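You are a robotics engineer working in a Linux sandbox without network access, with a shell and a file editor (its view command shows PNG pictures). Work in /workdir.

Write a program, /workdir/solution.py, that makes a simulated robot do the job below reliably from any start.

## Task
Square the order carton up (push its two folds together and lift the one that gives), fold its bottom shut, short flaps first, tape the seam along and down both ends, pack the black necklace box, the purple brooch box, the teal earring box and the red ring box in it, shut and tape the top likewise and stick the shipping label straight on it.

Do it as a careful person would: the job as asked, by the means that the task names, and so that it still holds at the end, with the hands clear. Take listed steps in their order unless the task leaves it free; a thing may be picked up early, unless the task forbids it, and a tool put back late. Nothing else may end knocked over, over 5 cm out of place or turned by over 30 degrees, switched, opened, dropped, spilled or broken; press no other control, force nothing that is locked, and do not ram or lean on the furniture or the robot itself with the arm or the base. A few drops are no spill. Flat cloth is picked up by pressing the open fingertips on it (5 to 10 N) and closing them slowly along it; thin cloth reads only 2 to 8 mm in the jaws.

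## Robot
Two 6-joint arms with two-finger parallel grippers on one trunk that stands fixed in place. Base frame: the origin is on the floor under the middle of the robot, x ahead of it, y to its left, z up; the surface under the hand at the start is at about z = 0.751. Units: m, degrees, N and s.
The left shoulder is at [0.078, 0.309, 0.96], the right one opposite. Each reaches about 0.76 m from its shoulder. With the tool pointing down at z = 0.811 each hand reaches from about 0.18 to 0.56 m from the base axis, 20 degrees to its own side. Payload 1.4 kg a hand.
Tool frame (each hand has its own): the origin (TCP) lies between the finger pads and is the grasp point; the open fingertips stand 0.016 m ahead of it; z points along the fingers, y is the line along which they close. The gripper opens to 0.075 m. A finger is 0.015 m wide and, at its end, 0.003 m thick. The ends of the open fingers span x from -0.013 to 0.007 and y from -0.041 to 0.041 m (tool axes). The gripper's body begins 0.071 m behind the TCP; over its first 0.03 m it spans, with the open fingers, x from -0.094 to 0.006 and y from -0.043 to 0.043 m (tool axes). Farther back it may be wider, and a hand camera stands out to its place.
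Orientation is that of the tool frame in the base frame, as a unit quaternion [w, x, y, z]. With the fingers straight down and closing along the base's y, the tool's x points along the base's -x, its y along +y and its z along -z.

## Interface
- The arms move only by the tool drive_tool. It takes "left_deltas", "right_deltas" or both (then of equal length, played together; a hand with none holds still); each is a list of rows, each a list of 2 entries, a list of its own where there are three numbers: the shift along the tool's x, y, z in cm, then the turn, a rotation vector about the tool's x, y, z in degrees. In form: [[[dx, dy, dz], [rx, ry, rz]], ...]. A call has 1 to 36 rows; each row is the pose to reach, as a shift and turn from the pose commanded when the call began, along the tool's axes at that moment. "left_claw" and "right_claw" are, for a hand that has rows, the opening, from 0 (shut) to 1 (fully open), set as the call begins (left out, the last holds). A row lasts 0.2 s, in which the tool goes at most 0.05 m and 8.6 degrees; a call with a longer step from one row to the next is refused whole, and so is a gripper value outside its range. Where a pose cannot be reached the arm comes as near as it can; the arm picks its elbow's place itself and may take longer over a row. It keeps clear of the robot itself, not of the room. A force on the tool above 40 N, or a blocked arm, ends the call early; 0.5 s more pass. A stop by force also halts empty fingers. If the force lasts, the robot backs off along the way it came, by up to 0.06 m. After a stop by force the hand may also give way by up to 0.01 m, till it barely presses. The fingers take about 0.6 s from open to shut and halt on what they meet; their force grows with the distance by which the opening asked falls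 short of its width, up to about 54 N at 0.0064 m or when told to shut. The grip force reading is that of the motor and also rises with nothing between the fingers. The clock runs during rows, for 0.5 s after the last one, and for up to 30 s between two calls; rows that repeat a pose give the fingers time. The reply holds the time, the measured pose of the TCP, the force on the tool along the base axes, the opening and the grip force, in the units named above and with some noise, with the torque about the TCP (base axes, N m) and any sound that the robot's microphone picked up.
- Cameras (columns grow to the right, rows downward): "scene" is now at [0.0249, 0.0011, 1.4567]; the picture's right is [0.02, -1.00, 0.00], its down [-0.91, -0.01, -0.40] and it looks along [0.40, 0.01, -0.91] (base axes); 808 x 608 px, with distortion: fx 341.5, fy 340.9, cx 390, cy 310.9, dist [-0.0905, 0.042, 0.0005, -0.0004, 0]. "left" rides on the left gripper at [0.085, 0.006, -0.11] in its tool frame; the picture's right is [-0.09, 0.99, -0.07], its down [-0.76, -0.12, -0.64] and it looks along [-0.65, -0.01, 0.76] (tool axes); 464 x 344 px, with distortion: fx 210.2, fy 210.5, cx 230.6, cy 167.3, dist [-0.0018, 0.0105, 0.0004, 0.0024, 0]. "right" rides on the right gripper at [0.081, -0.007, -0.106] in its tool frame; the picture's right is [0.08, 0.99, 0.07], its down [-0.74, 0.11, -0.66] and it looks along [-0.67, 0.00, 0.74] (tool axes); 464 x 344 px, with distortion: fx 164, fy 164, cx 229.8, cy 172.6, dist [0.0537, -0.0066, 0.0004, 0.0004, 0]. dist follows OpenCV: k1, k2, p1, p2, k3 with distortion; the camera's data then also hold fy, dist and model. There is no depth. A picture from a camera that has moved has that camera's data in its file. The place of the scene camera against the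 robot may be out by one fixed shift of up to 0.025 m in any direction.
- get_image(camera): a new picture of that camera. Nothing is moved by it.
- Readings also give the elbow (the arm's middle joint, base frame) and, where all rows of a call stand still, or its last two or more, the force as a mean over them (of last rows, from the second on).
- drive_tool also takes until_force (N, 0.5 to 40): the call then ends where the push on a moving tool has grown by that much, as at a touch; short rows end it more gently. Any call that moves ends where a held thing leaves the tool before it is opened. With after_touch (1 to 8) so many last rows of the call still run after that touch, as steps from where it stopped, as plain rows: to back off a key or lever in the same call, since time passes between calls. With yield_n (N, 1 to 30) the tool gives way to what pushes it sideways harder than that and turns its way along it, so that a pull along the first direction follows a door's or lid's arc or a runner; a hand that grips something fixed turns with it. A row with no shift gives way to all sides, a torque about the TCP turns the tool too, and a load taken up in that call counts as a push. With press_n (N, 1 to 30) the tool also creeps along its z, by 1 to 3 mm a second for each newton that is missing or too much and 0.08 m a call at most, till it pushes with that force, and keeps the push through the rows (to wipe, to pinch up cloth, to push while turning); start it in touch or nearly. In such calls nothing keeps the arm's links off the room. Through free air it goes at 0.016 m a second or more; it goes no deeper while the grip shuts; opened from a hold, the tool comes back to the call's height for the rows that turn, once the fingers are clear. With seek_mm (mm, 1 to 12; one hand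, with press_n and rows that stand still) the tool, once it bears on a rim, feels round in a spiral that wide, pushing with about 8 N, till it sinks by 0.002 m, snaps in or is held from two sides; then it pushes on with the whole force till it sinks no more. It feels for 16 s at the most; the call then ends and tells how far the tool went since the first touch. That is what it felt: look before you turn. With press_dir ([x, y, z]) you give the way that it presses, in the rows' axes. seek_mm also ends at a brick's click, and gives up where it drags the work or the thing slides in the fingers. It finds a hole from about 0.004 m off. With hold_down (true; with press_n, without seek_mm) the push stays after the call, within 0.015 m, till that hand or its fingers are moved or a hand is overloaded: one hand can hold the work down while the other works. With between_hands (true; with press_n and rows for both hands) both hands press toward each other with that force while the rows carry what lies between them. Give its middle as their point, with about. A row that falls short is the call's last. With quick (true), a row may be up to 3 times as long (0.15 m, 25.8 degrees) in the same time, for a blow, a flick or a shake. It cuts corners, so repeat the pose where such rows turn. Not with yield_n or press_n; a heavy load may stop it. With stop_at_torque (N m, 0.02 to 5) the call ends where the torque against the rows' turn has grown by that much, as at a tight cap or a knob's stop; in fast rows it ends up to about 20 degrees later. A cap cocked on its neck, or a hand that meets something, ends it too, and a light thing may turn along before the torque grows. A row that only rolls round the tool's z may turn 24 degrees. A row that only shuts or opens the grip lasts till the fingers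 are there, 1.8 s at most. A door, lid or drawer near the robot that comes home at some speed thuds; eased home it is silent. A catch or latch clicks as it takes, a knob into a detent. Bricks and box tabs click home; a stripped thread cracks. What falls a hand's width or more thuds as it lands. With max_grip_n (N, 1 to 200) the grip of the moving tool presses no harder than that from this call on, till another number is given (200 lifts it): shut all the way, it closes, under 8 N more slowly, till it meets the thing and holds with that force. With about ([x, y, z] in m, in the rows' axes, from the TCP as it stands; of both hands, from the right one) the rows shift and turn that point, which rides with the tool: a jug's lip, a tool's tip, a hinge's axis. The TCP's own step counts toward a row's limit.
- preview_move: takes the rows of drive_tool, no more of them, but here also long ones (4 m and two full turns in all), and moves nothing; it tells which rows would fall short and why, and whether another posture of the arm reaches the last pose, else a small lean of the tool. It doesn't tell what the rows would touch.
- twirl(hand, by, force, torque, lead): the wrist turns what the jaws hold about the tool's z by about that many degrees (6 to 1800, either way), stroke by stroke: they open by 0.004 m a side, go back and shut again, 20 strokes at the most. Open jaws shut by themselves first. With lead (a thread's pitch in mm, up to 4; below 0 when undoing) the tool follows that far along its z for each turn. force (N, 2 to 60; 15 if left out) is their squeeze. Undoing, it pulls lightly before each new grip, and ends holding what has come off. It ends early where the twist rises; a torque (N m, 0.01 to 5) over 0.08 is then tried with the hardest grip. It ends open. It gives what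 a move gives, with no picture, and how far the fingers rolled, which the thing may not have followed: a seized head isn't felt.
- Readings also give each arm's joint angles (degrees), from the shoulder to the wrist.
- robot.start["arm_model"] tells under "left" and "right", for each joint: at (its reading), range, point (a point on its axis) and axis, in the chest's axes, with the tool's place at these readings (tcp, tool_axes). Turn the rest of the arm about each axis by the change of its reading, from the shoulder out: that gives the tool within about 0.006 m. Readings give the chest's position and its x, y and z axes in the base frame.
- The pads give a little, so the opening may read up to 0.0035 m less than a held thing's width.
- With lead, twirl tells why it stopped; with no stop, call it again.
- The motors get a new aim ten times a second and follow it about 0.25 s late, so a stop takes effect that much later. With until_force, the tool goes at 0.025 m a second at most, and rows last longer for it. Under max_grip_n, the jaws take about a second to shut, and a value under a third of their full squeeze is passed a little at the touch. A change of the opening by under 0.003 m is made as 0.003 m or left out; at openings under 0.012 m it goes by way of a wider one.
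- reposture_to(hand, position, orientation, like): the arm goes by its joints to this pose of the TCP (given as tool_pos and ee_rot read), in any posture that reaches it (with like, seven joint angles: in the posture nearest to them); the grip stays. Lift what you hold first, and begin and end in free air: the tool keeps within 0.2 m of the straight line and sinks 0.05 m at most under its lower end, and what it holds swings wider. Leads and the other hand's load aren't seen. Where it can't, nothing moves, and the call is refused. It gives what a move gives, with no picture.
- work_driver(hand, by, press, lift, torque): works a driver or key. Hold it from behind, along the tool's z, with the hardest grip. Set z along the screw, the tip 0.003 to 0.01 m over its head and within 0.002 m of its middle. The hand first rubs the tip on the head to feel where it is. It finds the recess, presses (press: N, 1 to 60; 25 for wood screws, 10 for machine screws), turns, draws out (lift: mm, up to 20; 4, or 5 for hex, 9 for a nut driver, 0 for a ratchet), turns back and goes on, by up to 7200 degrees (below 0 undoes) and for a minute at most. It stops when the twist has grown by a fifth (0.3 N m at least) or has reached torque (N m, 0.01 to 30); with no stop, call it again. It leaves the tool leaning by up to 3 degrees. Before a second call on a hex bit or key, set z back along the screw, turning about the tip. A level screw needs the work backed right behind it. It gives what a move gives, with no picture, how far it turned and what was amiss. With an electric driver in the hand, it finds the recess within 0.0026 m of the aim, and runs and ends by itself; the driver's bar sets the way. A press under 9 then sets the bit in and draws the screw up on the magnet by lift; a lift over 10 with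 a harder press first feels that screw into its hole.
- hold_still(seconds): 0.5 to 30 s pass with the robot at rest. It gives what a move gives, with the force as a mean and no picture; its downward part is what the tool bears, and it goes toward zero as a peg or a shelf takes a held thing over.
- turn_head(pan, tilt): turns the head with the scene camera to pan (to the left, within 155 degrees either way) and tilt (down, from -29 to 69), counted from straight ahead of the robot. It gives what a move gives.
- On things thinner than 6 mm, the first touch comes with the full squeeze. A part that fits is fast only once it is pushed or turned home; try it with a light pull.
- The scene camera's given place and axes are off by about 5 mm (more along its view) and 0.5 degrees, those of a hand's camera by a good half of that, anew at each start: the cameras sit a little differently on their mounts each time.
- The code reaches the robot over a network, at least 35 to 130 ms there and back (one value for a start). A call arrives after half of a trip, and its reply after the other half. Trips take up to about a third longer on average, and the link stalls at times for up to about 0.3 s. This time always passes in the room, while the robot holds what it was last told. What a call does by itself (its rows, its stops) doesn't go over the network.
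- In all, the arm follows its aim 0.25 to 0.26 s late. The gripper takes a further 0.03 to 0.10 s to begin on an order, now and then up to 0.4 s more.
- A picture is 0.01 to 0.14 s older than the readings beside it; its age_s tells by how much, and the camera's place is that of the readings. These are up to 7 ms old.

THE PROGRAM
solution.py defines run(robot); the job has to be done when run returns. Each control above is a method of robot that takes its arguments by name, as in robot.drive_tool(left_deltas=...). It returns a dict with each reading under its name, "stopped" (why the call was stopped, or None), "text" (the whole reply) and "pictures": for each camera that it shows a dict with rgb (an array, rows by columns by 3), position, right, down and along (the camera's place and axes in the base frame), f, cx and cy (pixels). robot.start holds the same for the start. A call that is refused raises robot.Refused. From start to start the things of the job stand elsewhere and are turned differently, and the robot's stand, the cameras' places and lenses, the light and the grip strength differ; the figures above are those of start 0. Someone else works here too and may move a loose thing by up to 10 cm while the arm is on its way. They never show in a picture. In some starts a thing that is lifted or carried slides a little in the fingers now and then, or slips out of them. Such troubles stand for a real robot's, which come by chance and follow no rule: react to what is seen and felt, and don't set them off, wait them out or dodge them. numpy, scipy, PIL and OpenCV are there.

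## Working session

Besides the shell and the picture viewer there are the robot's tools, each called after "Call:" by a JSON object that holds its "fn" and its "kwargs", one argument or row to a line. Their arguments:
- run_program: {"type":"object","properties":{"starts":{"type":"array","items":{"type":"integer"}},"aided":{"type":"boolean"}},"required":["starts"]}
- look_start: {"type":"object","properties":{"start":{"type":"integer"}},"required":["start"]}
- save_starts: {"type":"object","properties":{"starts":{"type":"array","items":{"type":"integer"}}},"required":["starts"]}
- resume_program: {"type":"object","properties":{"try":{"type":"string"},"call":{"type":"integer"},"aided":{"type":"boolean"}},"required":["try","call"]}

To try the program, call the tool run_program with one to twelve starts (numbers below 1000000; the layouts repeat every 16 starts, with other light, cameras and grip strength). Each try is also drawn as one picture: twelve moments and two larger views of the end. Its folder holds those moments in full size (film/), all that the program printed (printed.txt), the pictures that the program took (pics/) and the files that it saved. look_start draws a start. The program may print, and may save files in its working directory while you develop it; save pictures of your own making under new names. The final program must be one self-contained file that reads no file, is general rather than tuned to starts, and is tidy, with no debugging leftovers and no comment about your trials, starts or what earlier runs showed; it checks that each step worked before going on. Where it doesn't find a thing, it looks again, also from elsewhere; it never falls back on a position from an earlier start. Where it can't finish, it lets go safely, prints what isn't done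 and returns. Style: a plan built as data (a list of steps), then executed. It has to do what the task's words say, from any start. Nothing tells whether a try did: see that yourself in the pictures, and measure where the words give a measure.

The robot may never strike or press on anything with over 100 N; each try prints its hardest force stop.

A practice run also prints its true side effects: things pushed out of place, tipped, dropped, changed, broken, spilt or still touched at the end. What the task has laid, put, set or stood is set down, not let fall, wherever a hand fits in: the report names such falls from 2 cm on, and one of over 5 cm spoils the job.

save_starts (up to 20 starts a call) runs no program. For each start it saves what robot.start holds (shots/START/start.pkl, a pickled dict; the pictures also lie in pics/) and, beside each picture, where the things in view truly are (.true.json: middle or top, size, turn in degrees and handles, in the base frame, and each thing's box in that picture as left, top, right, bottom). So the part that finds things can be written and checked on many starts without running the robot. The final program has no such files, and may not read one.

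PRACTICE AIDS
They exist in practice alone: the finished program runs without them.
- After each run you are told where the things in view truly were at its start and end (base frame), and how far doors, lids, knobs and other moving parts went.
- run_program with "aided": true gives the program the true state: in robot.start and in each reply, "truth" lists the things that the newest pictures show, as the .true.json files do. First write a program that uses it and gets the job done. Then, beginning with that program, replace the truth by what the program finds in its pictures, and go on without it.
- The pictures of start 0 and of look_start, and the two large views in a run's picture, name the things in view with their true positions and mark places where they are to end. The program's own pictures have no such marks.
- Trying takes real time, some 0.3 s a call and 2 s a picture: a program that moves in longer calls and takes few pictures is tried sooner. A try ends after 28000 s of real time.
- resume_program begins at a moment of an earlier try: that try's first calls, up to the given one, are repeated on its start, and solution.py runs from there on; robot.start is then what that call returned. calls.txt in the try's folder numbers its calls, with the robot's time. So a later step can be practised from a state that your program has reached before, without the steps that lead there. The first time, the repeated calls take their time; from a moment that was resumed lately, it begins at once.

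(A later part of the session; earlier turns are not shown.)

Call:
{"fn": "run_program", "kwargs": {
  "starts": [6002,6007,6016,6033,6051,6068,6085,6102,6120,6138,6157,6174]
}}

```text
start 6002: the program ran to its end; ended at 920 s after 521 calls; force stops 0; side effects: none; picture: runs/139_start6002/film.png
truly, at the start (base frame, m): order carton middle [0.402, -0.263, 0.756], turned -14.0 degrees; black necklace box middle [0.342, 0.07, 0.769], turned -110.0 degrees; order carton inside top [0.392, -0.304, 0.83], turned -14.0 degrees; purple brooch box middle [0.332, -0.029, 0.771], turned 73.0 degrees; teal earring box middle [0.425, -0.071, 0.77], turned -86.0 degrees; red ring box middle [0.472, 0.055, 0.775], turned -76.0 degrees; shipping label middle [0.575, -0.05, 0.83], turned -101.0 degrees; order carton left wall middle [0.37, -0.255, 0.762], turned to 2.0 degrees (shut 90.0, open 0.0); order carton left bottom flap middle [0.351, -0.333, 0.762], turned to 0.0 degrees (shut 90.0, open 0.0); order carton left top flap middle [0.389, -0.177, 0.762], turned to 0.0 degrees (shut 90.0, open 0.0); order carton front bottom flap middle [0.381, -0.345, 0.756], turned to 0.0 degrees (shut 90.0, open 0.0); order carton front top flap middle [0.422, -0.181, 0.756], turned to 0.0 degrees (shut 90.0, open 0.0); order carton back wall middle [0.542, -0.298, 0.765], turned to 178.0 degrees (shut 90.0, open 0.0); order carton back bottom flap middle [0.522, -0.379, 0.765], turned to 0.0 degrees (shut 90.0, open 0.0); order carton back top flap middle [0.562, -0.216, 0.765], turned to 0.0 degrees (shut 90.0, open 0.0); flower brooch middle [0.557, 0.351, 0.76], turned 176.0 degrees
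truly, at the end (base frame, m): order carton middle [0.398, -0.262, 0.804], turned 132.0 degrees; order carton inside top [0.453, -0.212, 0.762], turned 132.0 degrees; red ring box middle [0.484, -0.271, 0.781], turned 132.0 degrees; shipping label middle [0.431, -0.231, 0.853], turned -138.0 degrees; red tape gun middle [0.429, -0.612, 0.784], turned 16.0 degrees; flower brooch middle [0.557, 0.351, 0.76], turned 176.0 degrees; order carton front top flap middle [0.426, -0.237, 0.851], turned to 90.3 degrees (shut 90.0, open 0.0); bead bracelet middle [0.583, 0.449, 0.761]; order carton left top flap middle [0.497, -0.263, 0.848], turned to 90.0 degrees (shut 90.0, open 0.0); order slip middle [0.557, 0.229, 0.755], turned -62.0 degrees; order carton left wall middle [0.522, -0.289, 0.804], turned to 87.3 degrees (shut 90.0, open 0.0); order carton right top flap middle [0.406, -0.157, 0.848], turned to 90.0 degrees (shut 90.0, open 0.0); order carton back top flap middle [0.477, -0.183, 0.851], turned to 90.3 degrees (shut 90.0, open 0.0); gift box lid middle [0.686, 0.337, 0.782], turned 179.0 degrees; order carton right wall middle [0.38, -0.13, 0.804], turned to 87.3 degrees (shut 90.0, open 0.0); gift box middle [0.686, 0.337, 0.77], turned 179.0 degrees
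truly, parts that move: order carton left wall turns from 90 (shut) to 0 (open) degrees: 2 at the start, 2 to 135 on the way, 87.3 at the end; order carton left bottom flap turns from 90 (shut) to 0 (open) degrees: 0 at the start, -0.3 to 160.7 on the way, 89.8 at the end; order carton left top flap turns from 90 (shut) to 0 (open) degrees: 0 at the start, 0 to 128.5 on the way, 90 at the end; order carton front bottom flap turns from 90 (shut) to 0 (open) degrees: 0 at the start, -3.5 to 90.3 on the way, 90 at the end; order carton front top flap turns from 90 (shut) to 0 (open) degrees: 0 at the start, -0.4 to 90.3 on the way, 90.3 at the end; order carton back wall turns from 90 (shut) to 0 (open) degrees: 178 at the start, 45 to 178 on the way, 92.7 at the end; order carton back bottom flap turns from 90 (shut) to 0 (open) degrees: 0 at the start, -8.8 to 90.3 on the way, 90 at the end; order carton back top flap turns from 90 (shut) to 0 (open) degrees: 0 at the start, -2.7 to 90.3 on the way, 90.3 at the end
The order is packed, taped and labelled.

start 6007: the program ran to its end; ended at 969 s after 562 calls; force stops 0; side effects: none; picture: runs/139_start6007/film.png
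truly, at the start (base frame, m): order carton middle [0.462, -0.236, 0.755], turned -105.0 degrees; black necklace box middle [0.317, 0.195, 0.767], turned -85.0 degrees; order carton inside top [0.421, -0.225, 0.829], turned -105.0 degrees; purple brooch box middle [0.315, 0.069, 0.769], turned -83.0 degrees; teal earring box middle [0.455, 0.046, 0.768], turned -87.0 degrees; red ring box middle [0.437, 0.135, 0.773], turned -79.0 degrees; shipping label middle [0.57, 0.08, 0.829], turned -85.0 degrees; order carton left bottom flap middle [0.392, -0.183, 0.761], turned to 0.0 degrees (shut 90.0, open 0.0); order carton front bottom flap middle [0.381, -0.214, 0.755], turned to 0.0 degrees (shut 90.0, open 0.0); order carton left wall middle [0.47, -0.204, 0.761], turned to 2.0 degrees (shut 90.0, open 0.0); order carton back bottom flap middle [0.342, -0.353, 0.763], turned to 0.0 degrees (shut 90.0, open 0.0); order carton back wall middle [0.423, -0.376, 0.763], turned to 178.0 degrees (shut 90.0, open 0.0); label feeder middle [0.596, 0.082, 0.791], turned -85.0 degrees; order carton left top flap middle [0.548, -0.226, 0.761], turned to 0.0 degrees (shut 90.0, open 0.0); order carton front top flap middle [0.543, -0.258, 0.755], turned to 0.0 degrees (shut 90.0, open 0.0); order carton back top flap middle [0.504, -0.398, 0.763], turned to 0.0 degrees (shut 90.0, open 0.0)
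truly, at the end (base frame, m): order carton middle [0.393, -0.267, 0.802], turned 133.0 degrees; red ring box middle [0.478, -0.272, 0.78], turned 43.0 degrees; shipping label middle [0.434, -0.239, 0.851], turned -137.0 degrees; flower brooch middle [0.506, 0.476, 0.758], turned -175.0 degrees; order slip middle [0.523, 0.356, 0.754], turned -37.0 degrees; order carton front top flap middle [0.42, -0.242, 0.85], turned to 90.3 degrees (shut 90.0, open 0.0); bead bracelet middle [0.517, 0.577, 0.759]; order carton left top flap middle [0.492, -0.267, 0.846], turned to 90.0 degrees (shut 90.0, open 0.0); red tape gun middle [0.555, -0.497, 0.782], turned 16.0 degrees; gift box lid middle [0.636, 0.482, 0.78], turned -172.0 degrees; order carton left wall middle [0.518, -0.293, 0.802], turned to 87.5 degrees (shut 90.0, open 0.0); gift box middle [0.636, 0.482, 0.768], turned -172.0 degrees; order carton right top flap middle [0.399, -0.163, 0.846], turned to 90.0 degrees (shut 90.0, open 0.0); order carton back top flap middle [0.471, -0.187, 0.85], turned to 90.3 degrees (shut 90.0, open 0.0); hang tag middle [0.647, 0.358, 0.754], turned -80.0 degrees; order carton right wall middle [0.373, -0.137, 0.802], turned to 87.5 degrees (shut 90.0, open 0.0)
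truly, parts that move: order carton left bottom flap turns from 90 (shut) to 0 (open) degrees: 0 at the start, 0 to 163.2 on the way, 89.7 at the end; order carton front bottom flap turns from 90 (shut) to 0 (open) degrees: 0 at the start, -1.1 to 90.4 on the way, 90 at the end; order carton left wall turns from 90 (shut) to 0 (open) degrees: 2 at the start, 2 to 135 on the way, 87.5 at the end; order carton back bottom flap turns from 90 (shut) to 0 (open) degrees: 0 at the start, -7.3 to 90.3 on the way, 90 at the end; order carton back wall turns from 90 (shut) to 0 (open) degrees: 178 at the start, 45 to 178 on the way, 92.5 at the end; order carton left top flap turns from 90 (shut) to 0 (open) degrees: 0 at the start, -0.3 to 128.6 on the way, 90 at the end; order carton front top flap turns from 90 (shut) to 0 (open) degrees: 0 at the start, -0.8 to 90.3 on the way, 90.3 at the end; order carton back top flap turns from 90 (shut) to 0 (open) degrees: 0 at the start, -3.6 to 90.3 on the way, 90.3 at the end
Trouble while trying to pack the purple brooch box: the purple brooch box is not between the fingers.
Trouble while trying to shut and tape its top: the tape gun has slid in the hand.
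The order is packed, taped and labelled.

start 6016: the program ran to its end; ended at 966 s after 520 calls; force stops 0; side effects: none; picture: runs/139_start6016/film.png
truly, at the start (base frame, m): black necklace box middle [0.35, 0.165, 0.765], turned 89.0 degrees; order carton inside top [0.371, -0.175, 0.827], turned -122.0 degrees; purple brooch box middle [0.334, 0.034, 0.767], turned 172.0 degrees; teal earring box middle [0.469, 0.064, 0.766], turned -102.0 degrees; red ring box middle [0.47, 0.169, 0.771], turned -96.0 degrees; shipping label middle [0.589, 0.061, 0.826], turned -97.0 degrees; order carton front bottom flap middle [0.335, -0.153, 0.753], turned to 0.0 degrees (shut 90.0, open 0.0); order carton left bottom flap middle [0.355, -0.127, 0.759], turned to 0.0 degrees (shut 90.0, open 0.0); order carton left wall middle [0.424, -0.169, 0.759], turned to 2.0 degrees (shut 90.0, open 0.0); order carton back bottom flap middle [0.259, -0.276, 0.761], turned to 0.0 degrees (shut 90.0, open 0.0); order carton back wall middle [0.331, -0.321, 0.761], turned to 178.0 degrees (shut 90.0, open 0.0); order carton front top flap middle [0.479, -0.241, 0.753], turned to 0.0 degrees (shut 90.0, open 0.0); order carton left top flap middle [0.493, -0.212, 0.759], turned to 0.0 degrees (shut 90.0, open 0.0); order carton back top flap middle [0.403, -0.365, 0.761], turned to 0.0 degrees (shut 90.0, open 0.0); red tape gun middle [0.433, -0.507, 0.78], turned 7.0 degrees; order slip middle [0.59, 0.346, 0.752], turned -51.0 degrees
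truly, at the end (base frame, m): order carton middle [0.4, -0.269, 0.8], turned 133.0 degrees; order carton inside top [0.453, -0.218, 0.758], turned 133.0 degrees; red ring box middle [0.49, -0.28, 0.777], turned 134.0 degrees; shipping label middle [0.438, -0.239, 0.849], turned -137.0 degrees; red tape gun middle [0.441, -0.514, 0.78], turned 22.0 degrees; order carton front top flap middle [0.426, -0.244, 0.847], turned to 90.3 degrees (shut 90.0, open 0.0); order carton left top flap middle [0.498, -0.268, 0.844], turned to 90.0 degrees (shut 90.0, open 0.0); order slip middle [0.59, 0.346, 0.752], turned -51.0 degrees; flower brooch middle [0.607, 0.462, 0.756], turned 173.0 degrees; order carton left wall middle [0.525, -0.293, 0.8], turned to 87.4 degrees (shut 90.0, open 0.0); order carton right top flap middle [0.404, -0.164, 0.844], turned to 90.0 degrees (shut 90.0, open 0.0); bracelet sleeve middle [0.523, -0.737, 0.757], turned -97.0 degrees; order carton back top flap middle [0.476, -0.188, 0.847], turned to 90.3 degrees (shut 90.0, open 0.0); bead bracelet middle [0.639, 0.559, 0.757]
truly, parts that move: order carton front bottom flap turns from 90 (shut) to 0 (open) degrees: 0 at the start, -3.7 to 90.4 on the way, 90.1 at the end; order carton left bottom flap turns from 90 (shut) to 0 (open) degrees: 0 at the start, 0 to 163.3 on the way, 89.9 at the end; order carton left wall turns from 90 (shut) to 0 (open) degrees: 2 at the start, 2 to 135 on the way, 87.4 at the end; order carton back bottom flap turns from 90 (shut) to 0 (open) degrees: 0 at the start, -7 to 90.3 on the way, 90 at the end; order carton back wall turns from 90 (shut) to 0 (open) degrees: 178 at the start, 45 to 178 on the way, 92.6 at the end; order carton front top flap turns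 from 90 (shut) to 0 (open) degrees: 0 at the start, -0.8 to 90.4 on the way, 90.3 at the end; order carton left top flap turns from 90 (shut) to 0 (open) degrees: 0 at the start, -0.2 to 128.6 on the way, 90 at the end; order carton back top flap turns from 90 (shut) to 0 (open) degrees: 0 at the start, -2.8 to 90.3 on the way, 90.3 at the end
The order is packed, taped and labelled.

start 6033: the program ran to its end; ended at 900 s after 488 calls; force stops 0; side effects: none; picture: runs/139_start6033/film.png
truly, at the start (base frame, m): order carton middle [0.395, -0.194, 0.748], turned -89.0 degrees; black necklace box middle [0.345, 0.16, 0.76], turned -179.0 degrees; order carton inside top [0.353, -0.194, 0.822], turned -89.0 degrees; purple brooch box middle [0.308, 0.044, 0.762], turned -125.0 degrees; teal earring box middle [0.43, 0.061, 0.761], turned -117.0 degrees; red ring box middle [0.457, 0.141, 0.766], turned -132.0 degrees; shipping label middle [0.533, 0.03, 0.822], turned -90.0 degrees; order carton front bottom flap middle [0.311, -0.195, 0.748], turned to 0.0 degrees (shut 90.0, open 0.0); order carton left bottom flap middle [0.314, -0.162, 0.754], turned to 0.0 degrees (shut 90.0, open 0.0); order carton back bottom flap middle [0.313, -0.34, 0.756], turned to 0.0 degrees (shut 90.0, open 0.0); order carton left wall middle [0.395, -0.161, 0.754], turned to 2.0 degrees (shut 90.0, open 0.0); order carton back wall middle [0.397, -0.339, 0.756], turned to 178.0 degrees (shut 90.0, open 0.0); order carton left top flap middle [0.475, -0.16, 0.754], turned to 0.0 degrees (shut 90.0, open 0.0); order carton front top flap middle [0.479, -0.193, 0.748], turned to 0.0 degrees (shut 90.0, open 0.0); order carton back top flap middle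 [0.481, -0.337, 0.756], turned to 0.0 degrees (shut 90.0, open 0.0); flower brooch middle [0.569, 0.436, 0.751], turned 174.0 degrees
truly, at the end (base frame, m): order carton middle [0.4, -0.267, 0.795], turned 133.0 degrees; order carton inside top [0.454, -0.217, 0.753], turned 133.0 degrees; red ring box middle [0.483, -0.273, 0.773], turned 43.0 degrees; shipping label middle [0.437, -0.236, 0.844], turned -138.0 degrees; red tape gun middle [0.451, -0.512, 0.775], turned 24.0 degrees; order carton front top flap middle [0.427, -0.242, 0.843], turned to 90.3 degrees (shut 90.0, open 0.0); flower brooch middle [0.569, 0.436, 0.751], turned 174.0 degrees; order slip middle [0.569, 0.321, 0.747], turned -91.0 degrees; order carton left top flap middle [0.498, -0.266, 0.839], turned to 90.0 degrees (shut 90.0, open 0.0); bead bracelet middle [0.599, 0.534, 0.753]; order carton left wall middle [0.525, -0.292, 0.795], turned to 87.6 degrees (shut 90.0, open 0.0); order carton right top flap middle [0.406, -0.162, 0.839], turned to 90.0 degrees (shut 90.0, open 0.0); order carton back top flap middle [0.477, -0.187, 0.843], turned to 90.3 degrees (shut 90.0, open 0.0); bracelet sleeve middle [0.506, -0.763, 0.752], turned -96.0 degrees; gift box lid middle [0.698, 0.419, 0.773], turned 177.0 degrees; order carton right wall middle [0.38, -0.136, 0.795], turned to 87.6 degrees (shut 90.0, open 0.0)
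truly, parts that move: order carton front bottom flap turns from 90 (shut) to 0 (open) degrees: 0 at the start, -4.1 to 90.4 on the way, 90.1 at the end; order carton left bottom flap turns from 90 (shut) to 0 (open) degrees: 0 at the start, 0 to 160.7 on the way, 89.9 at the end; order carton back bottom flap turns from 90 (shut) to 0 (open) degrees: 0 at the start, -16.6 to 90.3 on the way, 90.1 at the end; order carton left wall turns from 90 (shut) to 0 (open) degrees: 2 at the start, 2 to 135 on the way, 87.6 at the end; order carton back wall turns from 90 (shut) to 0 (open) degrees: 178 at the start, 45 to 178 on the way, 92.4 at the end; order carton left top flap turns from 90 (shut) to 0 (open) degrees: 0 at the start, -1.2 to 128.5 on the way, 90 at the end; order carton front top flap turns from 90 (shut) to 0 (open) degrees: 0 at the start, -0.6 to 90.4 on the way, 90.3 at the end; order carton back top flap turns from 90 (shut) to 0 (open) degrees: 0 at the start, -2.1 to 90.3 on the way, 90.3 at the end
The order is packed, taped and labelled.

start 6051: the program ran to its end; ended at 910 s after 534 calls; force stops 0; side effects: none; picture: runs/139_start6051/film.png
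truly, at the start (base frame, m): order carton middle [0.466, -0.129, 0.746], turned -87.0 degrees; black necklace box middle [0.392, 0.201, 0.759], turned -120.0 degrees; order carton inside top [0.424, -0.131, 0.82], turned -87.0 degrees; purple brooch box middle [0.351, 0.082, 0.761], turned -90.0 degrees; teal earring box middle [0.457, 0.096, 0.76], turned -101.0 degrees; red ring box middle [0.498, 0.204, 0.765], turned -83.0 degrees; shipping label middle [0.595, 0.101, 0.82], turned -95.0 degrees; order carton left bottom flap middle [0.384, -0.101, 0.752], turned to 0.0 degrees (shut 90.0, open 0.0); order carton front bottom flap middle [0.382, -0.133, 0.746], turned to 0.0 degrees (shut 90.0, open 0.0); order carton back bottom flap middle [0.389, -0.278, 0.755], turned to 0.0 degrees (shut 90.0, open 0.0); order carton left wall middle [0.465, -0.097, 0.752], turned to 2.0 degrees (shut 90.0, open 0.0); order carton back wall middle [0.473, -0.274, 0.755], turned to 178.0 degrees (shut 90.0, open 0.0); order carton left top flap middle [0.545, -0.093, 0.752], turned to 0.0 degrees (shut 90.0, open 0.0); order carton front top flap middle [0.55, -0.126, 0.746], turned to 0.0 degrees (shut 90.0, open 0.0); label feeder middle [0.621, 0.099, 0.782], turned -95.0 degrees; order carton back top flap middle [0.557, -0.27, 0.755], turned to 0.0 degrees (shut 90.0, open 0.0)
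truly, at the end (base frame, m): order carton middle [0.405, -0.265, 0.794], turned 132.0 degrees; order carton inside top [0.46, -0.215, 0.752], turned 132.0 degrees; red ring box middle [0.492, -0.276, 0.771], turned 134.0 degrees; shipping label middle [0.439, -0.23, 0.843], turned -137.0 degrees; order carton front top flap middle [0.432, -0.24, 0.841], turned to 90.3 degrees (shut 90.0, open 0.0); order slip middle [0.595, 0.382, 0.745], turned -68.0 degrees; flower brooch middle [0.588, 0.503, 0.75], turned -180.0 degrees; order carton left top flap middle [0.504, -0.265, 0.838], turned to 90.0 degrees (shut 90.0, open 0.0); red tape gun middle [0.554, -0.457, 0.774], turned 33.0 degrees; order carton left wall middle [0.53, -0.291, 0.794], turned to 87.6 degrees (shut 90.0, open 0.0); order carton right top flap middle [0.412, -0.16, 0.838], turned to 90.0 degrees (shut 90.0, open 0.0); order carton back top flap middle [0.483, -0.186, 0.841], turned to 90.3 degrees (shut 90.0, open 0.0); bead bracelet middle [0.608, 0.603, 0.751]
truly, parts that move: order carton left bottom flap turns from 90 (shut) to 0 (open) degrees: 0 at the start, 0 to 162.7 on the way, 89.8 at the end; order carton front bottom flap turns from 90 (shut) to 0 (open) degrees: 0 at the start, -0.8 to 90.4 on the way, 90 at the end; order carton back bottom flap turns from 90 (shut) to 0 (open) degrees: 0 at the start, -8.5 to 90.3 on the way, 90 at the end; order carton left wall turns from 90 (shut) to 0 (open) degrees: 2 at the start, 2 to 135 on the way, 87.6 at the end; order carton back wall turns from 90 (shut) to 0 (open) degrees: 178 at the start, 45 to 178 on the way, 92.4 at the end; order carton left top flap turns from 90 (shut) to 0 (open) degrees: 0 at the start, -0.5 to 128.5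 on the way, 90 at the end; order carton front top flap turns from 90 (shut) to 0 (open) degrees: 0 at the start, -1.3 to 90.4 on the way, 90.3 at the end; order carton back top flap turns from 90 (shut) to 0 (open) degrees: 0 at the start, -3.5 to 90.3 on the way, 90.3 at the end
Trouble while trying to pack the black necklace box: the black necklace box is not between the fingers.
Trouble while trying to pack the teal earring box: the teal earring box is not between the fingers.
The order is packed, taped and labelled.

start 6068: the program ran to its end; ended at 897 s after 497 calls; force stops 0; side effects: none; picture: runs/139_start6068/film.png
truly, at the start (base frame, m): order carton middle [0.477, -0.191, 0.746], turned -85.0 degrees; black necklace box middle [0.321, 0.123, 0.758], turned 115.0 degrees; order carton inside top [0.435, -0.195, 0.82], turned -85.0 degrees; purple brooch box middle [0.253, 0.003, 0.76], turned 168.0 degrees; teal earring box middle [0.393, 0.051, 0.759], turned -87.0 degrees; red ring box middle [0.445, 0.149, 0.764], turned -36.0 degrees; shipping label middle [0.531, 0.06, 0.82], turned -84.0 degrees; flower brooch middle [0.46, 0.455, 0.749], turned -174.0 degrees; order carton left bottom flap middle [0.393, -0.166, 0.752], turned to 0.0 degrees (shut 90.0, open 0.0); order carton front bottom flap middle [0.393, -0.199, 0.746], turned to 0.0 degrees (shut 90.0, open 0.0); order slip middle [0.482, 0.333, 0.745], turned -69.0 degrees; bead bracelet middle [0.469, 0.557, 0.751]; order carton left wall middle [0.474, -0.159, 0.752], turned to 2.0 degrees (shut 90.0, open 0.0); order carton back bottom flap middle [0.407, -0.343, 0.754], turned to 0.0 degrees (shut 90.0, open 0.0); gift box lid middle [0.589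, 0.464, 0.771], turned -171.0 degrees; order carton back wall middle [0.491, -0.335, 0.754], turned to 178.0 degrees (shut 90.0, open 0.0)
truly, at the end (base frame, m): order carton middle [0.404, -0.263, 0.793], turned 133.0 degrees; order carton inside top [0.458, -0.213, 0.751], turned 133.0 degrees; red ring box middle [0.495, -0.273, 0.771], turned 131.0 degrees; shipping label middle [0.437, -0.231, 0.842], turned -138.0 degrees; flower brooch middle [0.46, 0.455, 0.749], turned -174.0 degrees; order slip middle [0.482, 0.333, 0.745], turned -69.0 degrees; bead bracelet middle [0.469, 0.557, 0.751]; red tape gun middle [0.498, -0.515, 0.773], turned 31.0 degrees; gift box lid middle [0.589, 0.464, 0.771], turned -171.0 degrees; order carton front top flap middle [0.431, -0.238, 0.841], turned to 90.3 degrees (shut 90.0, open 0.0); gift box middle [0.589, 0.464, 0.759], turned -171.0 degrees; order carton left top flap middle [0.502, -0.263, 0.837], turned to 90.0 degrees (shut 90.0, open 0.0); hang tag middle [0.603, 0.34, 0.745], turned -79.0 degrees; order carton left wall middle [0.529, -0.289, 0.793], turned to 87.3 degrees (shut 90.0, open 0.0); paid stamp middle [0.607, 0.581, 0.78], turned -84.0 degrees; order carton front bottom flap middle [0.431, -0.238, 0.746], turned to 90.0 degrees (shut 90.0, open 0.0)
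truly, parts that move: order carton left bottom flap turns from 90 (shut) to 0 (open) degrees: 0 at the start, -0.1 to 163.8 on the way, 89.9 at the end; order carton front bottom flap turns from 90 (shut) to 0 (open) degrees: 0 at the start, -0.7 to 90.4 on the way, 90 at the end; order carton left wall turns from 90 (shut) to 0 (open) degrees: 2 at the start, 2 to 135 on the way, 87.3 at the end; order carton back bottom flap turns from 90 (shut) to 0 (open) degrees: 0 at the start, -5.8 to 90.3 on the way, 90 at the end; order carton back wall turns from 90 (shut) to 0 (open) degrees: 178 at the start, 45 to 178 on the way, 92.7 at the end; order carton left top flap turns from 90 (shut) to 0 (open) degrees: 0 at the start, -0.2 to 128.6 on the way, 90 at the end; order carton front top flap turns from 90 (shut) to 0 (open) degrees: 0 at the start, -1.2 to 90.4 on the way, 90.3 at the end; eyelet press lever turns from 0 (shut) to 50 (open) degrees: -0 at the start, -0 to -0 on the way, -0 at the end
The order is packed, taped and labelled.

start 6085: the program ran to its end; ended at 973 s after 537 calls; force stops 0; side effects: none; picture: runs/139_start6085/film.png
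truly, at the start (base frame, m): order carton middle [0.475, -0.264, 0.758], turned -75.0 degrees; black necklace box middle [0.454, 0.093, 0.771], turned 178.0 degrees; order carton inside top [0.435, -0.275, 0.832], turned -75.0 degrees; purple brooch box middle [0.391, -0.053, 0.773], turned -123.0 degrees; teal earring box middle [0.516, -0.046, 0.772], turned -81.0 degrees; red ring box middle [0.558, 0.049, 0.777], turned -83.0 degrees; shipping label middle [0.644, -0.043, 0.832], turned -112.0 degrees; order carton left bottom flap middle [0.389, -0.253, 0.764], turned to 0.0 degrees (shut 90.0, open 0.0); order carton front bottom flap middle [0.394, -0.286, 0.758], turned to 0.0 degrees (shut 90.0, open 0.0); order carton left wall middle [0.467, -0.232, 0.764], turned to 2.0 degrees (shut 90.0, open 0.0); order carton back bottom flap middle [0.432, -0.426, 0.767], turned to 0.0 degrees (shut 90.0, open 0.0); order carton left top flap middle [0.545, -0.211, 0.764], turned to 0.0 degrees (shut 90.0, open 0.0); order carton front top flap middle [0.557, -0.242, 0.758], turned to 0.0 degrees (shut 90.0, open 0.0); order carton back wall middle [0.513, -0.404, 0.767], turned to 178.0 degrees (shut 90.0, open 0.0); order carton back top flap middle [0.594, -0.382, 0.767], turned to 0.0 degrees (shut 90.0, open 0.0); flower brooch middle [0.652, 0.35, 0.761], turned 176.0 degrees
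truly, at the end (base frame, m): order carton middle [0.404, -0.267, 0.805], turned 133.0 degrees; red ring box middle [0.489, -0.27, 0.783], turned 131.0 degrees; shipping label middle [0.44, -0.233, 0.854], turned -137.0 degrees; order carton front top flap middle [0.431, -0.241, 0.853], turned to 90.3 degrees (shut 90.0, open 0.0); red tape gun middle [0.518, -0.601, 0.786], turned 23.0 degrees; order carton left top flap middle [0.502, -0.266, 0.85], turned to 90.0 degrees (shut 90.0, open 0.0); order carton left wall middle [0.529, -0.291, 0.805], turned to 87.4 degrees (shut 90.0, open 0.0); order carton right top flap middle [0.409, -0.162, 0.85], turned to 90.0 degrees (shut 90.0, open 0.0); order carton back top flap middle [0.481, -0.186, 0.853], turned to 90.3 degrees (shut 90.0, open 0.0); flower brooch middle [0.652, 0.35, 0.761], turned 176.0 degrees; bead bracelet middle [0.678, 0.449, 0.763]; order carton right wall middle [0.383, -0.136, 0.805], turned to 87.4 degrees (shut 90.0, open 0.0)
truly, parts that move: order carton left bottom flap turns from 90 (shut) to 0 (open) degrees: 0 at the start, -0.1 to 163.6 on the way, 89.8 at the end; order carton front bottom flap turns from 90 (shut) to 0 (open) degrees: 0 at the start, -2.3 to 90.4 on the way, 90 at the end; order carton left wall turns from 90 (shut) to 0 (open) degrees: 2 at the start, 2 to 135 on the way, 87.4 at the end; order carton back bottom flap turns from 90 (shut) to 0 (open) degrees: 0 at the start, -6.4 to 90.3 on the way, 90 at the end; order carton left top flap turns from 90 (shut) to 0 (open) degrees: 0 at the start, -0.6 to 128.5 on the way, 90 at the end; order carton front top flap turns from 90 (shut) to 0 (open) degrees: 0 at the start, -1.1 to 90.3 on the way, 90.3 at the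 end; order carton back wall turns from 90 (shut) to 0 (open) degrees: 178 at the start, 45 to 178 on the way, 92.6 at the end; order carton back top flap turns from 90 (shut) to 0 (open) degrees: 0 at the start, -2.3 to 90.3 on the way, 90.3 at the end
Trouble while trying to pack the teal earring box: the teal earring box is not between the fingers.
The order is packed, taped and labelled.

start 6102: the program ran to its end; ended at 889 s after 502 calls; force stops 0; side effects: none; picture: runs/139_start6102/film.png
truly, at the start (base frame, m): order carton middle [0.485, -0.188, 0.757], turned -92.0 degrees; black necklace box middle [0.434, 0.191, 0.77], turned -97.0 degrees; order carton inside top [0.443, -0.186, 0.831], turned -92.0 degrees; purple brooch box middle [0.436, 0.056, 0.772], turned -122.0 degrees; teal earring box middle [0.528, 0.078, 0.771], turned -124.0 degrees; red ring box middle [0.557, 0.179, 0.776], turned -98.0 degrees; shipping label middle [0.682, 0.063, 0.831], turned -100.0 degrees; order carton left bottom flap middle [0.406, -0.152, 0.763], turned to 0.0 degrees (shut 90.0, open 0.0); order carton front bottom flap middle [0.401, -0.185, 0.757], turned to 0.0 degrees (shut 90.0, open 0.0); order carton left wall middle [0.487, -0.155, 0.763], turned to 2.0 degrees (shut 90.0, open 0.0); order carton back bottom flap middle [0.396, -0.33, 0.766], turned to 0.0 degrees (shut 90.0, open 0.0); order carton left top flap middle [0.567, -0.158, 0.763], turned to 0.0 degrees (shut 90.0, open 0.0); order carton back wall middle [0.48, -0.333, 0.766], turned to 178.0 degrees (shut 90.0, open 0.0); order carton front top flap middle [0.57, -0.191, 0.757], turned to 0.0 degrees (shut 90.0, open 0.0); order carton back top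 flap middle [0.564, -0.336, 0.766], turned to 0.0 degrees (shut 90.0, open 0.0); flower brooch middle [0.667, 0.463, 0.76], turned 175.0 degrees
truly, at the end (base frame, m): order carton middle [0.406, -0.265, 0.805], turned 134.0 degrees; order carton inside top [0.459, -0.214, 0.762], turned 134.0 degrees; red ring box middle [0.492, -0.271, 0.782], turned 135.0 degrees; shipping label middle [0.438, -0.232, 0.854], turned -136.0 degrees; order carton front top flap middle [0.432, -0.24, 0.852], turned to 90.3 degrees (shut 90.0, open 0.0); red tape gun middle [0.521, -0.512, 0.785], turned 30.0 degrees; order carton left top flap middle [0.505, -0.263, 0.849], turned to 90.0 degrees (shut 90.0, open 0.0); order carton left wall middle [0.531, -0.289, 0.805], turned to 87.9 degrees (shut 90.0, open 0.0); order carton right top flap middle [0.41, -0.161, 0.849], turned to 90.0 degrees (shut 90.0, open 0.0); order carton back top flap middle [0.482, -0.184, 0.852], turned to 90.3 degrees (shut 90.0, open 0.0); flower brooch middle [0.667, 0.463, 0.76], turned 175.0 degrees; order slip middle [0.663, 0.34, 0.756], turned -87.0 degrees
truly, parts that move: order carton left bottom flap turns from 90 (shut) to 0 (open) degrees: 0 at the start, 0 to 164.6 on the way, 89.8 at the end; order carton front bottom flap turns from 90 (shut) to 0 (open) degrees: 0 at the start, -1 to 90.4 on the way, 90.1 at the end; order carton left wall turns from 90 (shut) to 0 (open) degrees: 2 at the start, 2 to 135 on the way, 87.9 at the end; order carton back bottom flap turns from 90 (shut) to 0 (open) degrees: 0 at the start, -6.6 to 90.3 on the way, 90.1 at the end; order carton left top flap turns from 90 (shut) to 0 (open) degrees: 0 at the start, -0.1 to 128.5 on the way, 90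 at the end; order carton back wall turns from 90 (shut) to 0 (open) degrees: 178 at the start, 45 to 178 on the way, 92.1 at the end; order carton front top flap turns from 90 (shut) to 0 (open) degrees: 0 at the start, -1.2 to 90.3 on the way, 90.3 at the end; order carton back top flap turns from 90 (shut) to 0 (open) degrees: 0 at the start, -2.9 to 90.3 on the way, 90.3 at the end
Trouble while trying to pack the red ring box: the red ring box is not between the fingers.
The order is packed, taped and labelled.

start 6120: the program ran to its end; ended at 941 s after 506 calls; force stops 0; side effects: none; picture: runs/139_start6120/film.png
truly, at the start (base frame, m): order carton middle [0.362, -0.164, 0.757], turned -109.0 degrees; black necklace box middle [0.324, 0.234, 0.769], turned 12.0 degrees; order carton inside top [0.322, -0.15, 0.831], turned -109.0 degrees; purple brooch box middle [0.278, 0.08, 0.771], turned -103.0 degrees; teal earring box middle [0.394, 0.107, 0.77], turned -87.0 degrees; red ring box middle [0.402, 0.187, 0.775], turned -79.0 degrees; shipping label middle [0.527, 0.104, 0.83], turned -89.0 degrees; order carton left bottom flap middle [0.297, -0.106, 0.763], turned to 0.0 degrees (shut 90.0, open 0.0); order carton front bottom flap middle [0.283, -0.136, 0.757], turned to 0.0 degrees (shut 90.0, open 0.0); order carton left wall middle [0.373, -0.133, 0.763], turned to 2.0 degrees (shut 90.0, open 0.0); order carton back bottom flap middle [0.235, -0.273, 0.765], turned to 0.0 degrees (shut 90.0, open 0.0); order carton left top flap middle [0.449, -0.159, 0.763], turned to 0.0 degrees (shut 90.0, open 0.0); order carton back wall middle [0.314, -0.3, 0.765], turned to 178.0 degrees (shut 90.0, open 0.0); order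 carton front top flap middle [0.442, -0.191, 0.757], turned to 0.0 degrees (shut 90.0, open 0.0); label feeder middle [0.553, 0.105, 0.793], turned -89.0 degrees; order carton back top flap middle [0.394, -0.328, 0.765], turned to 0.0 degrees (shut 90.0, open 0.0)
truly, at the end (base frame, m): order carton middle [0.4, -0.266, 0.804], turned 133.0 degrees; red ring box middle [0.491, -0.277, 0.781], turned 131.0 degrees; shipping label middle [0.431, -0.233, 0.853], turned -137.0 degrees; order slip middle [0.487, 0.38, 0.755], turned -99.0 degrees; flower brooch middle [0.481, 0.504, 0.76], turned -178.0 degrees; red tape gun middle [0.496, -0.469, 0.784], turned 32.0 degrees; order carton front top flap middle [0.427, -0.241, 0.851], turned to 90.3 degrees (shut 90.0, open 0.0); bead bracelet middle [0.497, 0.604, 0.761]; order carton left top flap middle [0.498, -0.266, 0.848], turned to 90.0 degrees (shut 90.0, open 0.0); gift box lid middle [0.611, 0.504, 0.782], turned -175.0 degrees; gift box middle [0.611, 0.504, 0.77], turned -175.0 degrees; hang tag middle [0.616, 0.379, 0.755], turned -83.0 degrees; order carton left wall middle [0.524, -0.292, 0.804], turned to 87.5 degrees (shut 90.0, open 0.0); order carton right top flap middle [0.406, -0.161, 0.848], turned to 90.0 degrees (shut 90.0, open 0.0); order carton back top flap middle [0.477, -0.186, 0.851], turned to 90.3 degrees (shut 90.0, open 0.0); order carton right wall middle [0.38, -0.135, 0.804], turned to 87.5 degrees (shut 90.0, open 0.0)
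truly, parts that move: order carton left bottom flap turns from 90 (shut) to 0 (open) degrees: 0 at the start, -0.2 to 161.9 on the way, 89.9 at the end; order carton front bottom flap turns from 90 (shut) to 0 (open) degrees: 0 at the start, -1.1 to 90.4 on the way, 90 at the end; order carton left wall turns from 90 (shut) to 0 (open) degrees: 2 at the start, 2 to 135 on the way, 87.5 at the end; order carton back bottom flap turns from 90 (shut) to 0 (open) degrees: 0 at the start, -9.7 to 90.3 on the way, 90 at the end; order carton left top flap turns from 90 (shut) to 0 (open) degrees: 0 at the start, -0.3 to 128.6 on the way, 90 at the end; order carton back wall turns from 90 (shut) to 0 (open) degrees: 178 at the start, 81.6 to 178 on the way, 92.5 at the end; order carton front top flap turns from 90 (shut) to 0 (open) degrees: 0 at the start, -1.6 to 90.3 on the way, 90.3 at the end; order carton back top flap turns from 90 (shut) to 0 (open) degrees: 0 at the start, -3.4 to 90.3 on the way, 90.3 at the end
The order is packed, taped and labelled.

start 6138: the program ran to its end; ended at 910 s after 512 calls; force stops 0; side effects: none; picture: runs/139_start6138/film.png
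truly, at the start (base frame, m): order carton middle [0.531, -0.232, 0.758], turned -111.0 degrees; black necklace box middle [0.4, 0.118, 0.77], turned 75.0 degrees; order carton inside top [0.492, -0.217, 0.832], turned -111.0 degrees; purple brooch box middle [0.342, -0.016, 0.772], turned 149.0 degrees; teal earring box middle [0.52, -0.013, 0.771], turned -88.0 degrees; red ring box middle [0.525, 0.101, 0.776], turned -51.0 degrees; shipping label middle [0.628, -0.027, 0.831], turned -96.0 degrees; order carton back bottom flap middle [0.399, -0.336, 0.766], turned to 0.0 degrees (shut 90.0, open 0.0); order carton front bottom flap middle [0.452, -0.201, 0.758], turned to 0.0 degrees (shut 90.0, open 0.0); order carton left bottom flap middle [0.468, -0.172, 0.764], turned to 0.0 degrees (shut 90.0, open 0.0); order carton back wall middle [0.478, -0.367, 0.766], turned to 178.0 degrees (shut 90.0, open 0.0); order carton left wall middle [0.543, -0.202, 0.764], turned to 2.0 degrees (shut 90.0, open 0.0); order carton back top flap middle [0.556, -0.398, 0.766], turned to 0.0 degrees (shut 90.0, open 0.0); order carton front top flap middle [0.609, -0.263, 0.758], turned to 0.0 degrees (shut 90.0, open 0.0); order carton left top flap middle [0.618, -0.232, 0.764], turned to 0.0 degrees (shut 90.0, open 0.0); flower brooch middle [0.639, 0.374, 0.761], turned 174.0 degrees
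truly, at the end (base frame, m): order carton middle [0.407, -0.269, 0.805], turned 132.0 degrees; red ring box middle [0.497, -0.278, 0.782], turned 41.0 degrees; shipping label middle [0.447, -0.233, 0.854], turned -137.0 degrees; order carton front top flap middle [0.434, -0.245, 0.852], turned to 90.3 degrees (shut 90.0, open 0.0); red tape gun middle [0.501, -0.561, 0.785], turned -4.0 degrees; order carton left top flap middle [0.506, -0.27, 0.849], turned to 90.0 degrees (shut 90.0, open 0.0); order carton left wall middle [0.531, -0.296, 0.805], turned to 87.3 degrees (shut 90.0, open 0.0); order carton right top flap middle [0.414, -0.164, 0.849], turned to 90.0 degrees (shut 90.0, open 0.0); flower brooch middle [0.639, 0.374, 0.761], turned 174.0 degrees; order carton back top flap middle [0.485, -0.19, 0.852], turned to 90.3 degrees (shut 90.0, open 0.0); bead bracelet middle [0.67, 0.471, 0.762]; order carton right wall middle [0.388, -0.138, 0.805], turned to 87.3 degrees (shut 90.0, open 0.0); order slip middle [0.635, 0.253, 0.756], turned -50.0 degrees
truly, parts that move: order carton back bottom flap turns from 90 (shut) to 0 (open) degrees: 0 at the start, -7.1 to 90.3 on the way, 90 at the end; order carton front bottom flap turns from 90 (shut) to 0 (open) degrees: 0 at the start, -2 to 90.4 on the way, 90 at the end; order carton left bottom flap turns from 90 (shut) to 0 (open) degrees: 0 at the start, 0 to 165.2 on the way, 89.8 at the end; order carton back wall turns from 90 (shut) to 0 (open) degrees: 178 at the start, 45 to 178 on the way, 92.7 at the end; order carton left wall turns from 90 (shut) to 0 (open) degrees: 2 at the start, 2 to 135 on the way, 87.3 at the end; order carton back top flap turns from 90 (shut) to 0 (open) degrees: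 0 at the start, -3.5 to 90.3 on the way, 90.3 at the end; order carton front top flap turns from 90 (shut) to 0 (open) degrees: 0 at the start, -1.2 to 90.3 on the way, 90.3 at the end; order carton left top flap turns from 90 (shut) to 0 (open) degrees: 0 at the start, -0.3 to 128.5 on the way, 90 at the end
The order is packed, taped and labelled.

start 6157: the program ran to its end; ended at 891 s after 502 calls; force stops 0; side effects: none; picture: runs/139_start6157/film.png
truly, at the start (base frame, m): order carton middle [0.472, -0.063, 0.75], turned -109.0 degrees; black necklace box middle [0.342, 0.292, 0.762], turned 154.0 degrees; order carton inside top [0.433, -0.049, 0.824], turned -109.0 degrees; purple brooch box middle [0.351, 0.145, 0.764], turned -119.0 degrees; teal earring box middle [0.481, 0.152, 0.763], turned -81.0 degrees; red ring box middle [0.465, 0.256, 0.768], turned -65.0 degrees; shipping label middle [0.593, 0.178, 0.824], turned -82.0 degrees; order carton back bottom flap middle [0.346, -0.173, 0.758], turned to 0.0 degrees (shut 90.0, open 0.0); order carton left bottom flap middle [0.406, -0.006, 0.756], turned to 0.0 degrees (shut 90.0, open 0.0); order carton front bottom flap middle [0.393, -0.036, 0.75], turned to 0.0 degrees (shut 90.0, open 0.0); order carton back wall middle [0.426, -0.2, 0.758], turned to 178.0 degrees (shut 90.0, open 0.0); label feeder middle [0.619, 0.181, 0.786], turned -82.0 degrees; order carton left wall middle [0.483, -0.032, 0.756], turned to 2.0 degrees (shut 90.0, open 0.0); order carton back top flap middle [0.506, -0.227, 0.758], turned to 0.0 degrees (shut 90.0, open 0.0); order carton front top flap middle [0.552, -0.089, 0.75], turned to 0.0 degrees (shut 90.0, open 0.0);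 order carton left top flap middle [0.559, -0.057, 0.756], turned to 0.0 degrees (shut 90.0, open 0.0)
truly, at the end (base frame, m): order carton middle [0.407, -0.274, 0.797], turned 134.0 degrees; red ring box middle [0.499, -0.283, 0.775], turned 133.0 degrees; shipping label middle [0.446, -0.245, 0.846], turned -137.0 degrees; order carton front top flap middle [0.434, -0.249, 0.845], turned to 90.3 degrees (shut 90.0, open 0.0); order slip middle [0.563, 0.461, 0.749], turned -134.0 degrees; order carton left top flap middle [0.506, -0.272, 0.841], turned to 90.0 degrees (shut 90.0, open 0.0); flower brooch middle [0.538, 0.578, 0.753], turned -173.0 degrees; order carton left wall middle [0.532, -0.298, 0.797], turned to 87.4 degrees (shut 90.0, open 0.0); order carton right top flap middle [0.412, -0.169, 0.841], turned to 90.0 degrees (shut 90.0, open 0.0); order carton back top flap middle [0.484, -0.193, 0.845], turned to 90.3 degrees (shut 90.0, open 0.0); bead bracelet middle [0.546, 0.68, 0.755]; order carton right wall middle [0.385, -0.144, 0.797], turned to 87.4 degrees (shut 90.0, open 0.0); red tape gun middle [0.605, -0.407, 0.777], turned 10.0 degrees
truly, parts that move: order carton back bottom flap turns from 90 (shut) to 0 (open) degrees: 0 at the start, -6.7 to 90.3 on the way, 90 at the end; order carton left bottom flap turns from 90 (shut) to 0 (open) degrees: 0 at the start, 0 to 164.2 on the way, 89.8 at the end; order carton front bottom flap turns from 90 (shut) to 0 (open) degrees: 0 at the start, -1.2 to 90.4 on the way, 90.1 at the end; order carton back wall turns from 90 (shut) to 0 (open) degrees: 178 at the start, 45 to 178 on the way, 92.6 at the end; order carton left wall turns from 90 (shut) to 0 (open) degrees: 2 at the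 start, 2 to 135 on the way, 87.4 at the end; order carton back top flap turns from 90 (shut) to 0 (open) degrees: 0 at the start, -2.7 to 90.3 on the way, 90.3 at the end; order carton front top flap turns from 90 (shut) to 0 (open) degrees: 0 at the start, -1.3 to 90.3 on the way, 90.3 at the end; order carton left top flap turns from 90 (shut) to 0 (open) degrees: 0 at the start, -0.2 to 126.5 on the way, 90 at the end
The order is packed, taped and labelled.

start 6174: the program ran to its end; ended at 871 s after 500 calls; force stops 0; side effects: none; picture: runs/139_start6174/film.png
truly, at the start (base frame, m): order carton middle [0.486, -0.214, 0.757], turned -106.0 degrees; black necklace box middle [0.437, 0.129, 0.77], turned 14.0 degrees; order carton inside top [0.446, -0.202, 0.831], turned -106.0 degrees; purple brooch box middle [0.405, 0.022, 0.772], turned -95.0 degrees; teal earring box middle [0.542, 0.036, 0.771], turned -88.0 degrees; red ring box middle [0.607, 0.113, 0.776], turned -99.0 degrees; shipping label middle [0.685, -0.004, 0.831], turned -90.0 degrees; order carton front bottom flap middle [0.405, -0.191, 0.757], turned to 0.0 degrees (shut 90.0, open 0.0); order carton left bottom flap middle [0.417, -0.161, 0.763], turned to 0.0 degrees (shut 90.0, open 0.0); order carton back bottom flap middle [0.366, -0.331, 0.766], turned to 0.0 degrees (shut 90.0, open 0.0); order carton left wall middle [0.495, -0.182, 0.763], turned to 2.0 degrees (shut 90.0, open 0.0); order carton back wall middle [0.447, -0.353, 0.766], turned to 178.0 degrees (shut 90.0, open 0.0); order carton left top flap middle [0.573, -0.204, 0.763], turned to 0.0 degrees (shut 90.0, open 0.0); order carton front top flap middle [0.568, -0.236,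 0.757], turned to 0.0 degrees (shut 90.0, open 0.0); order carton back top flap middle [0.528, -0.376, 0.766], turned to 0.0 degrees (shut 90.0, open 0.0)
truly, at the end (base frame, m): order carton middle [0.414, -0.266, 0.805], turned 133.0 degrees; red ring box middle [0.497, -0.272, 0.782], turned 43.0 degrees; shipping label middle [0.453, -0.234, 0.854], turned -136.0 degrees; order carton front top flap middle [0.441, -0.241, 0.852], turned to 90.3 degrees (shut 90.0, open 0.0); red tape gun middle [0.531, -0.561, 0.785], turned 1.0 degrees; order carton left wall middle [0.538, -0.291, 0.805], turned to 87.3 degrees (shut 90.0, open 0.0); order carton right top flap middle [0.42, -0.161, 0.849], turned to 90.0 degrees (shut 90.0, open 0.0); order carton back top flap middle [0.491, -0.185, 0.852], turned to 90.3 degrees (shut 90.0, open 0.0); order carton right wall middle [0.393, -0.135, 0.805], turned to 87.3 degrees (shut 90.0, open 0.0)
truly, parts that move: order carton front bottom flap turns from 90 (shut) to 0 (open) degrees: 0 at the start, -1.9 to 90.3 on the way, 90 at the end; order carton left bottom flap turns from 90 (shut) to 0 (open) degrees: 0 at the start, 0 to 162.7 on the way, 89.8 at the end; order carton back bottom flap turns from 90 (shut) to 0 (open) degrees: 0 at the start, -9.2 to 90.3 on the way, 90 at the end; order carton left wall turns from 90 (shut) to 0 (open) degrees: 2 at the start, 2 to 135 on the way, 87.3 at the end; order carton back wall turns from 90 (shut) to 0 (open) degrees: 178 at the start, 45 to 178 on the way, 92.7 at the end; order carton left top flap turns from 90 (shut) to 0 (open) degrees: 0 at the start, 0 to 128.6 on the way, 90 at the end; order carton front top flap turns from 90 (shut) to 0 (open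) degrees: 0 at the start, -0.7 to 90.3 on the way, 90.3 at the end; order carton back top flap turns from 90 (shut) to 0 (open) degrees: 0 at the start, -1.7 to 90.3 on the way, 90.3 at the end
Trouble while trying to pack the teal earring box: the teal earring box is not between the fingers.
The order is packed, taped and labelled.
```

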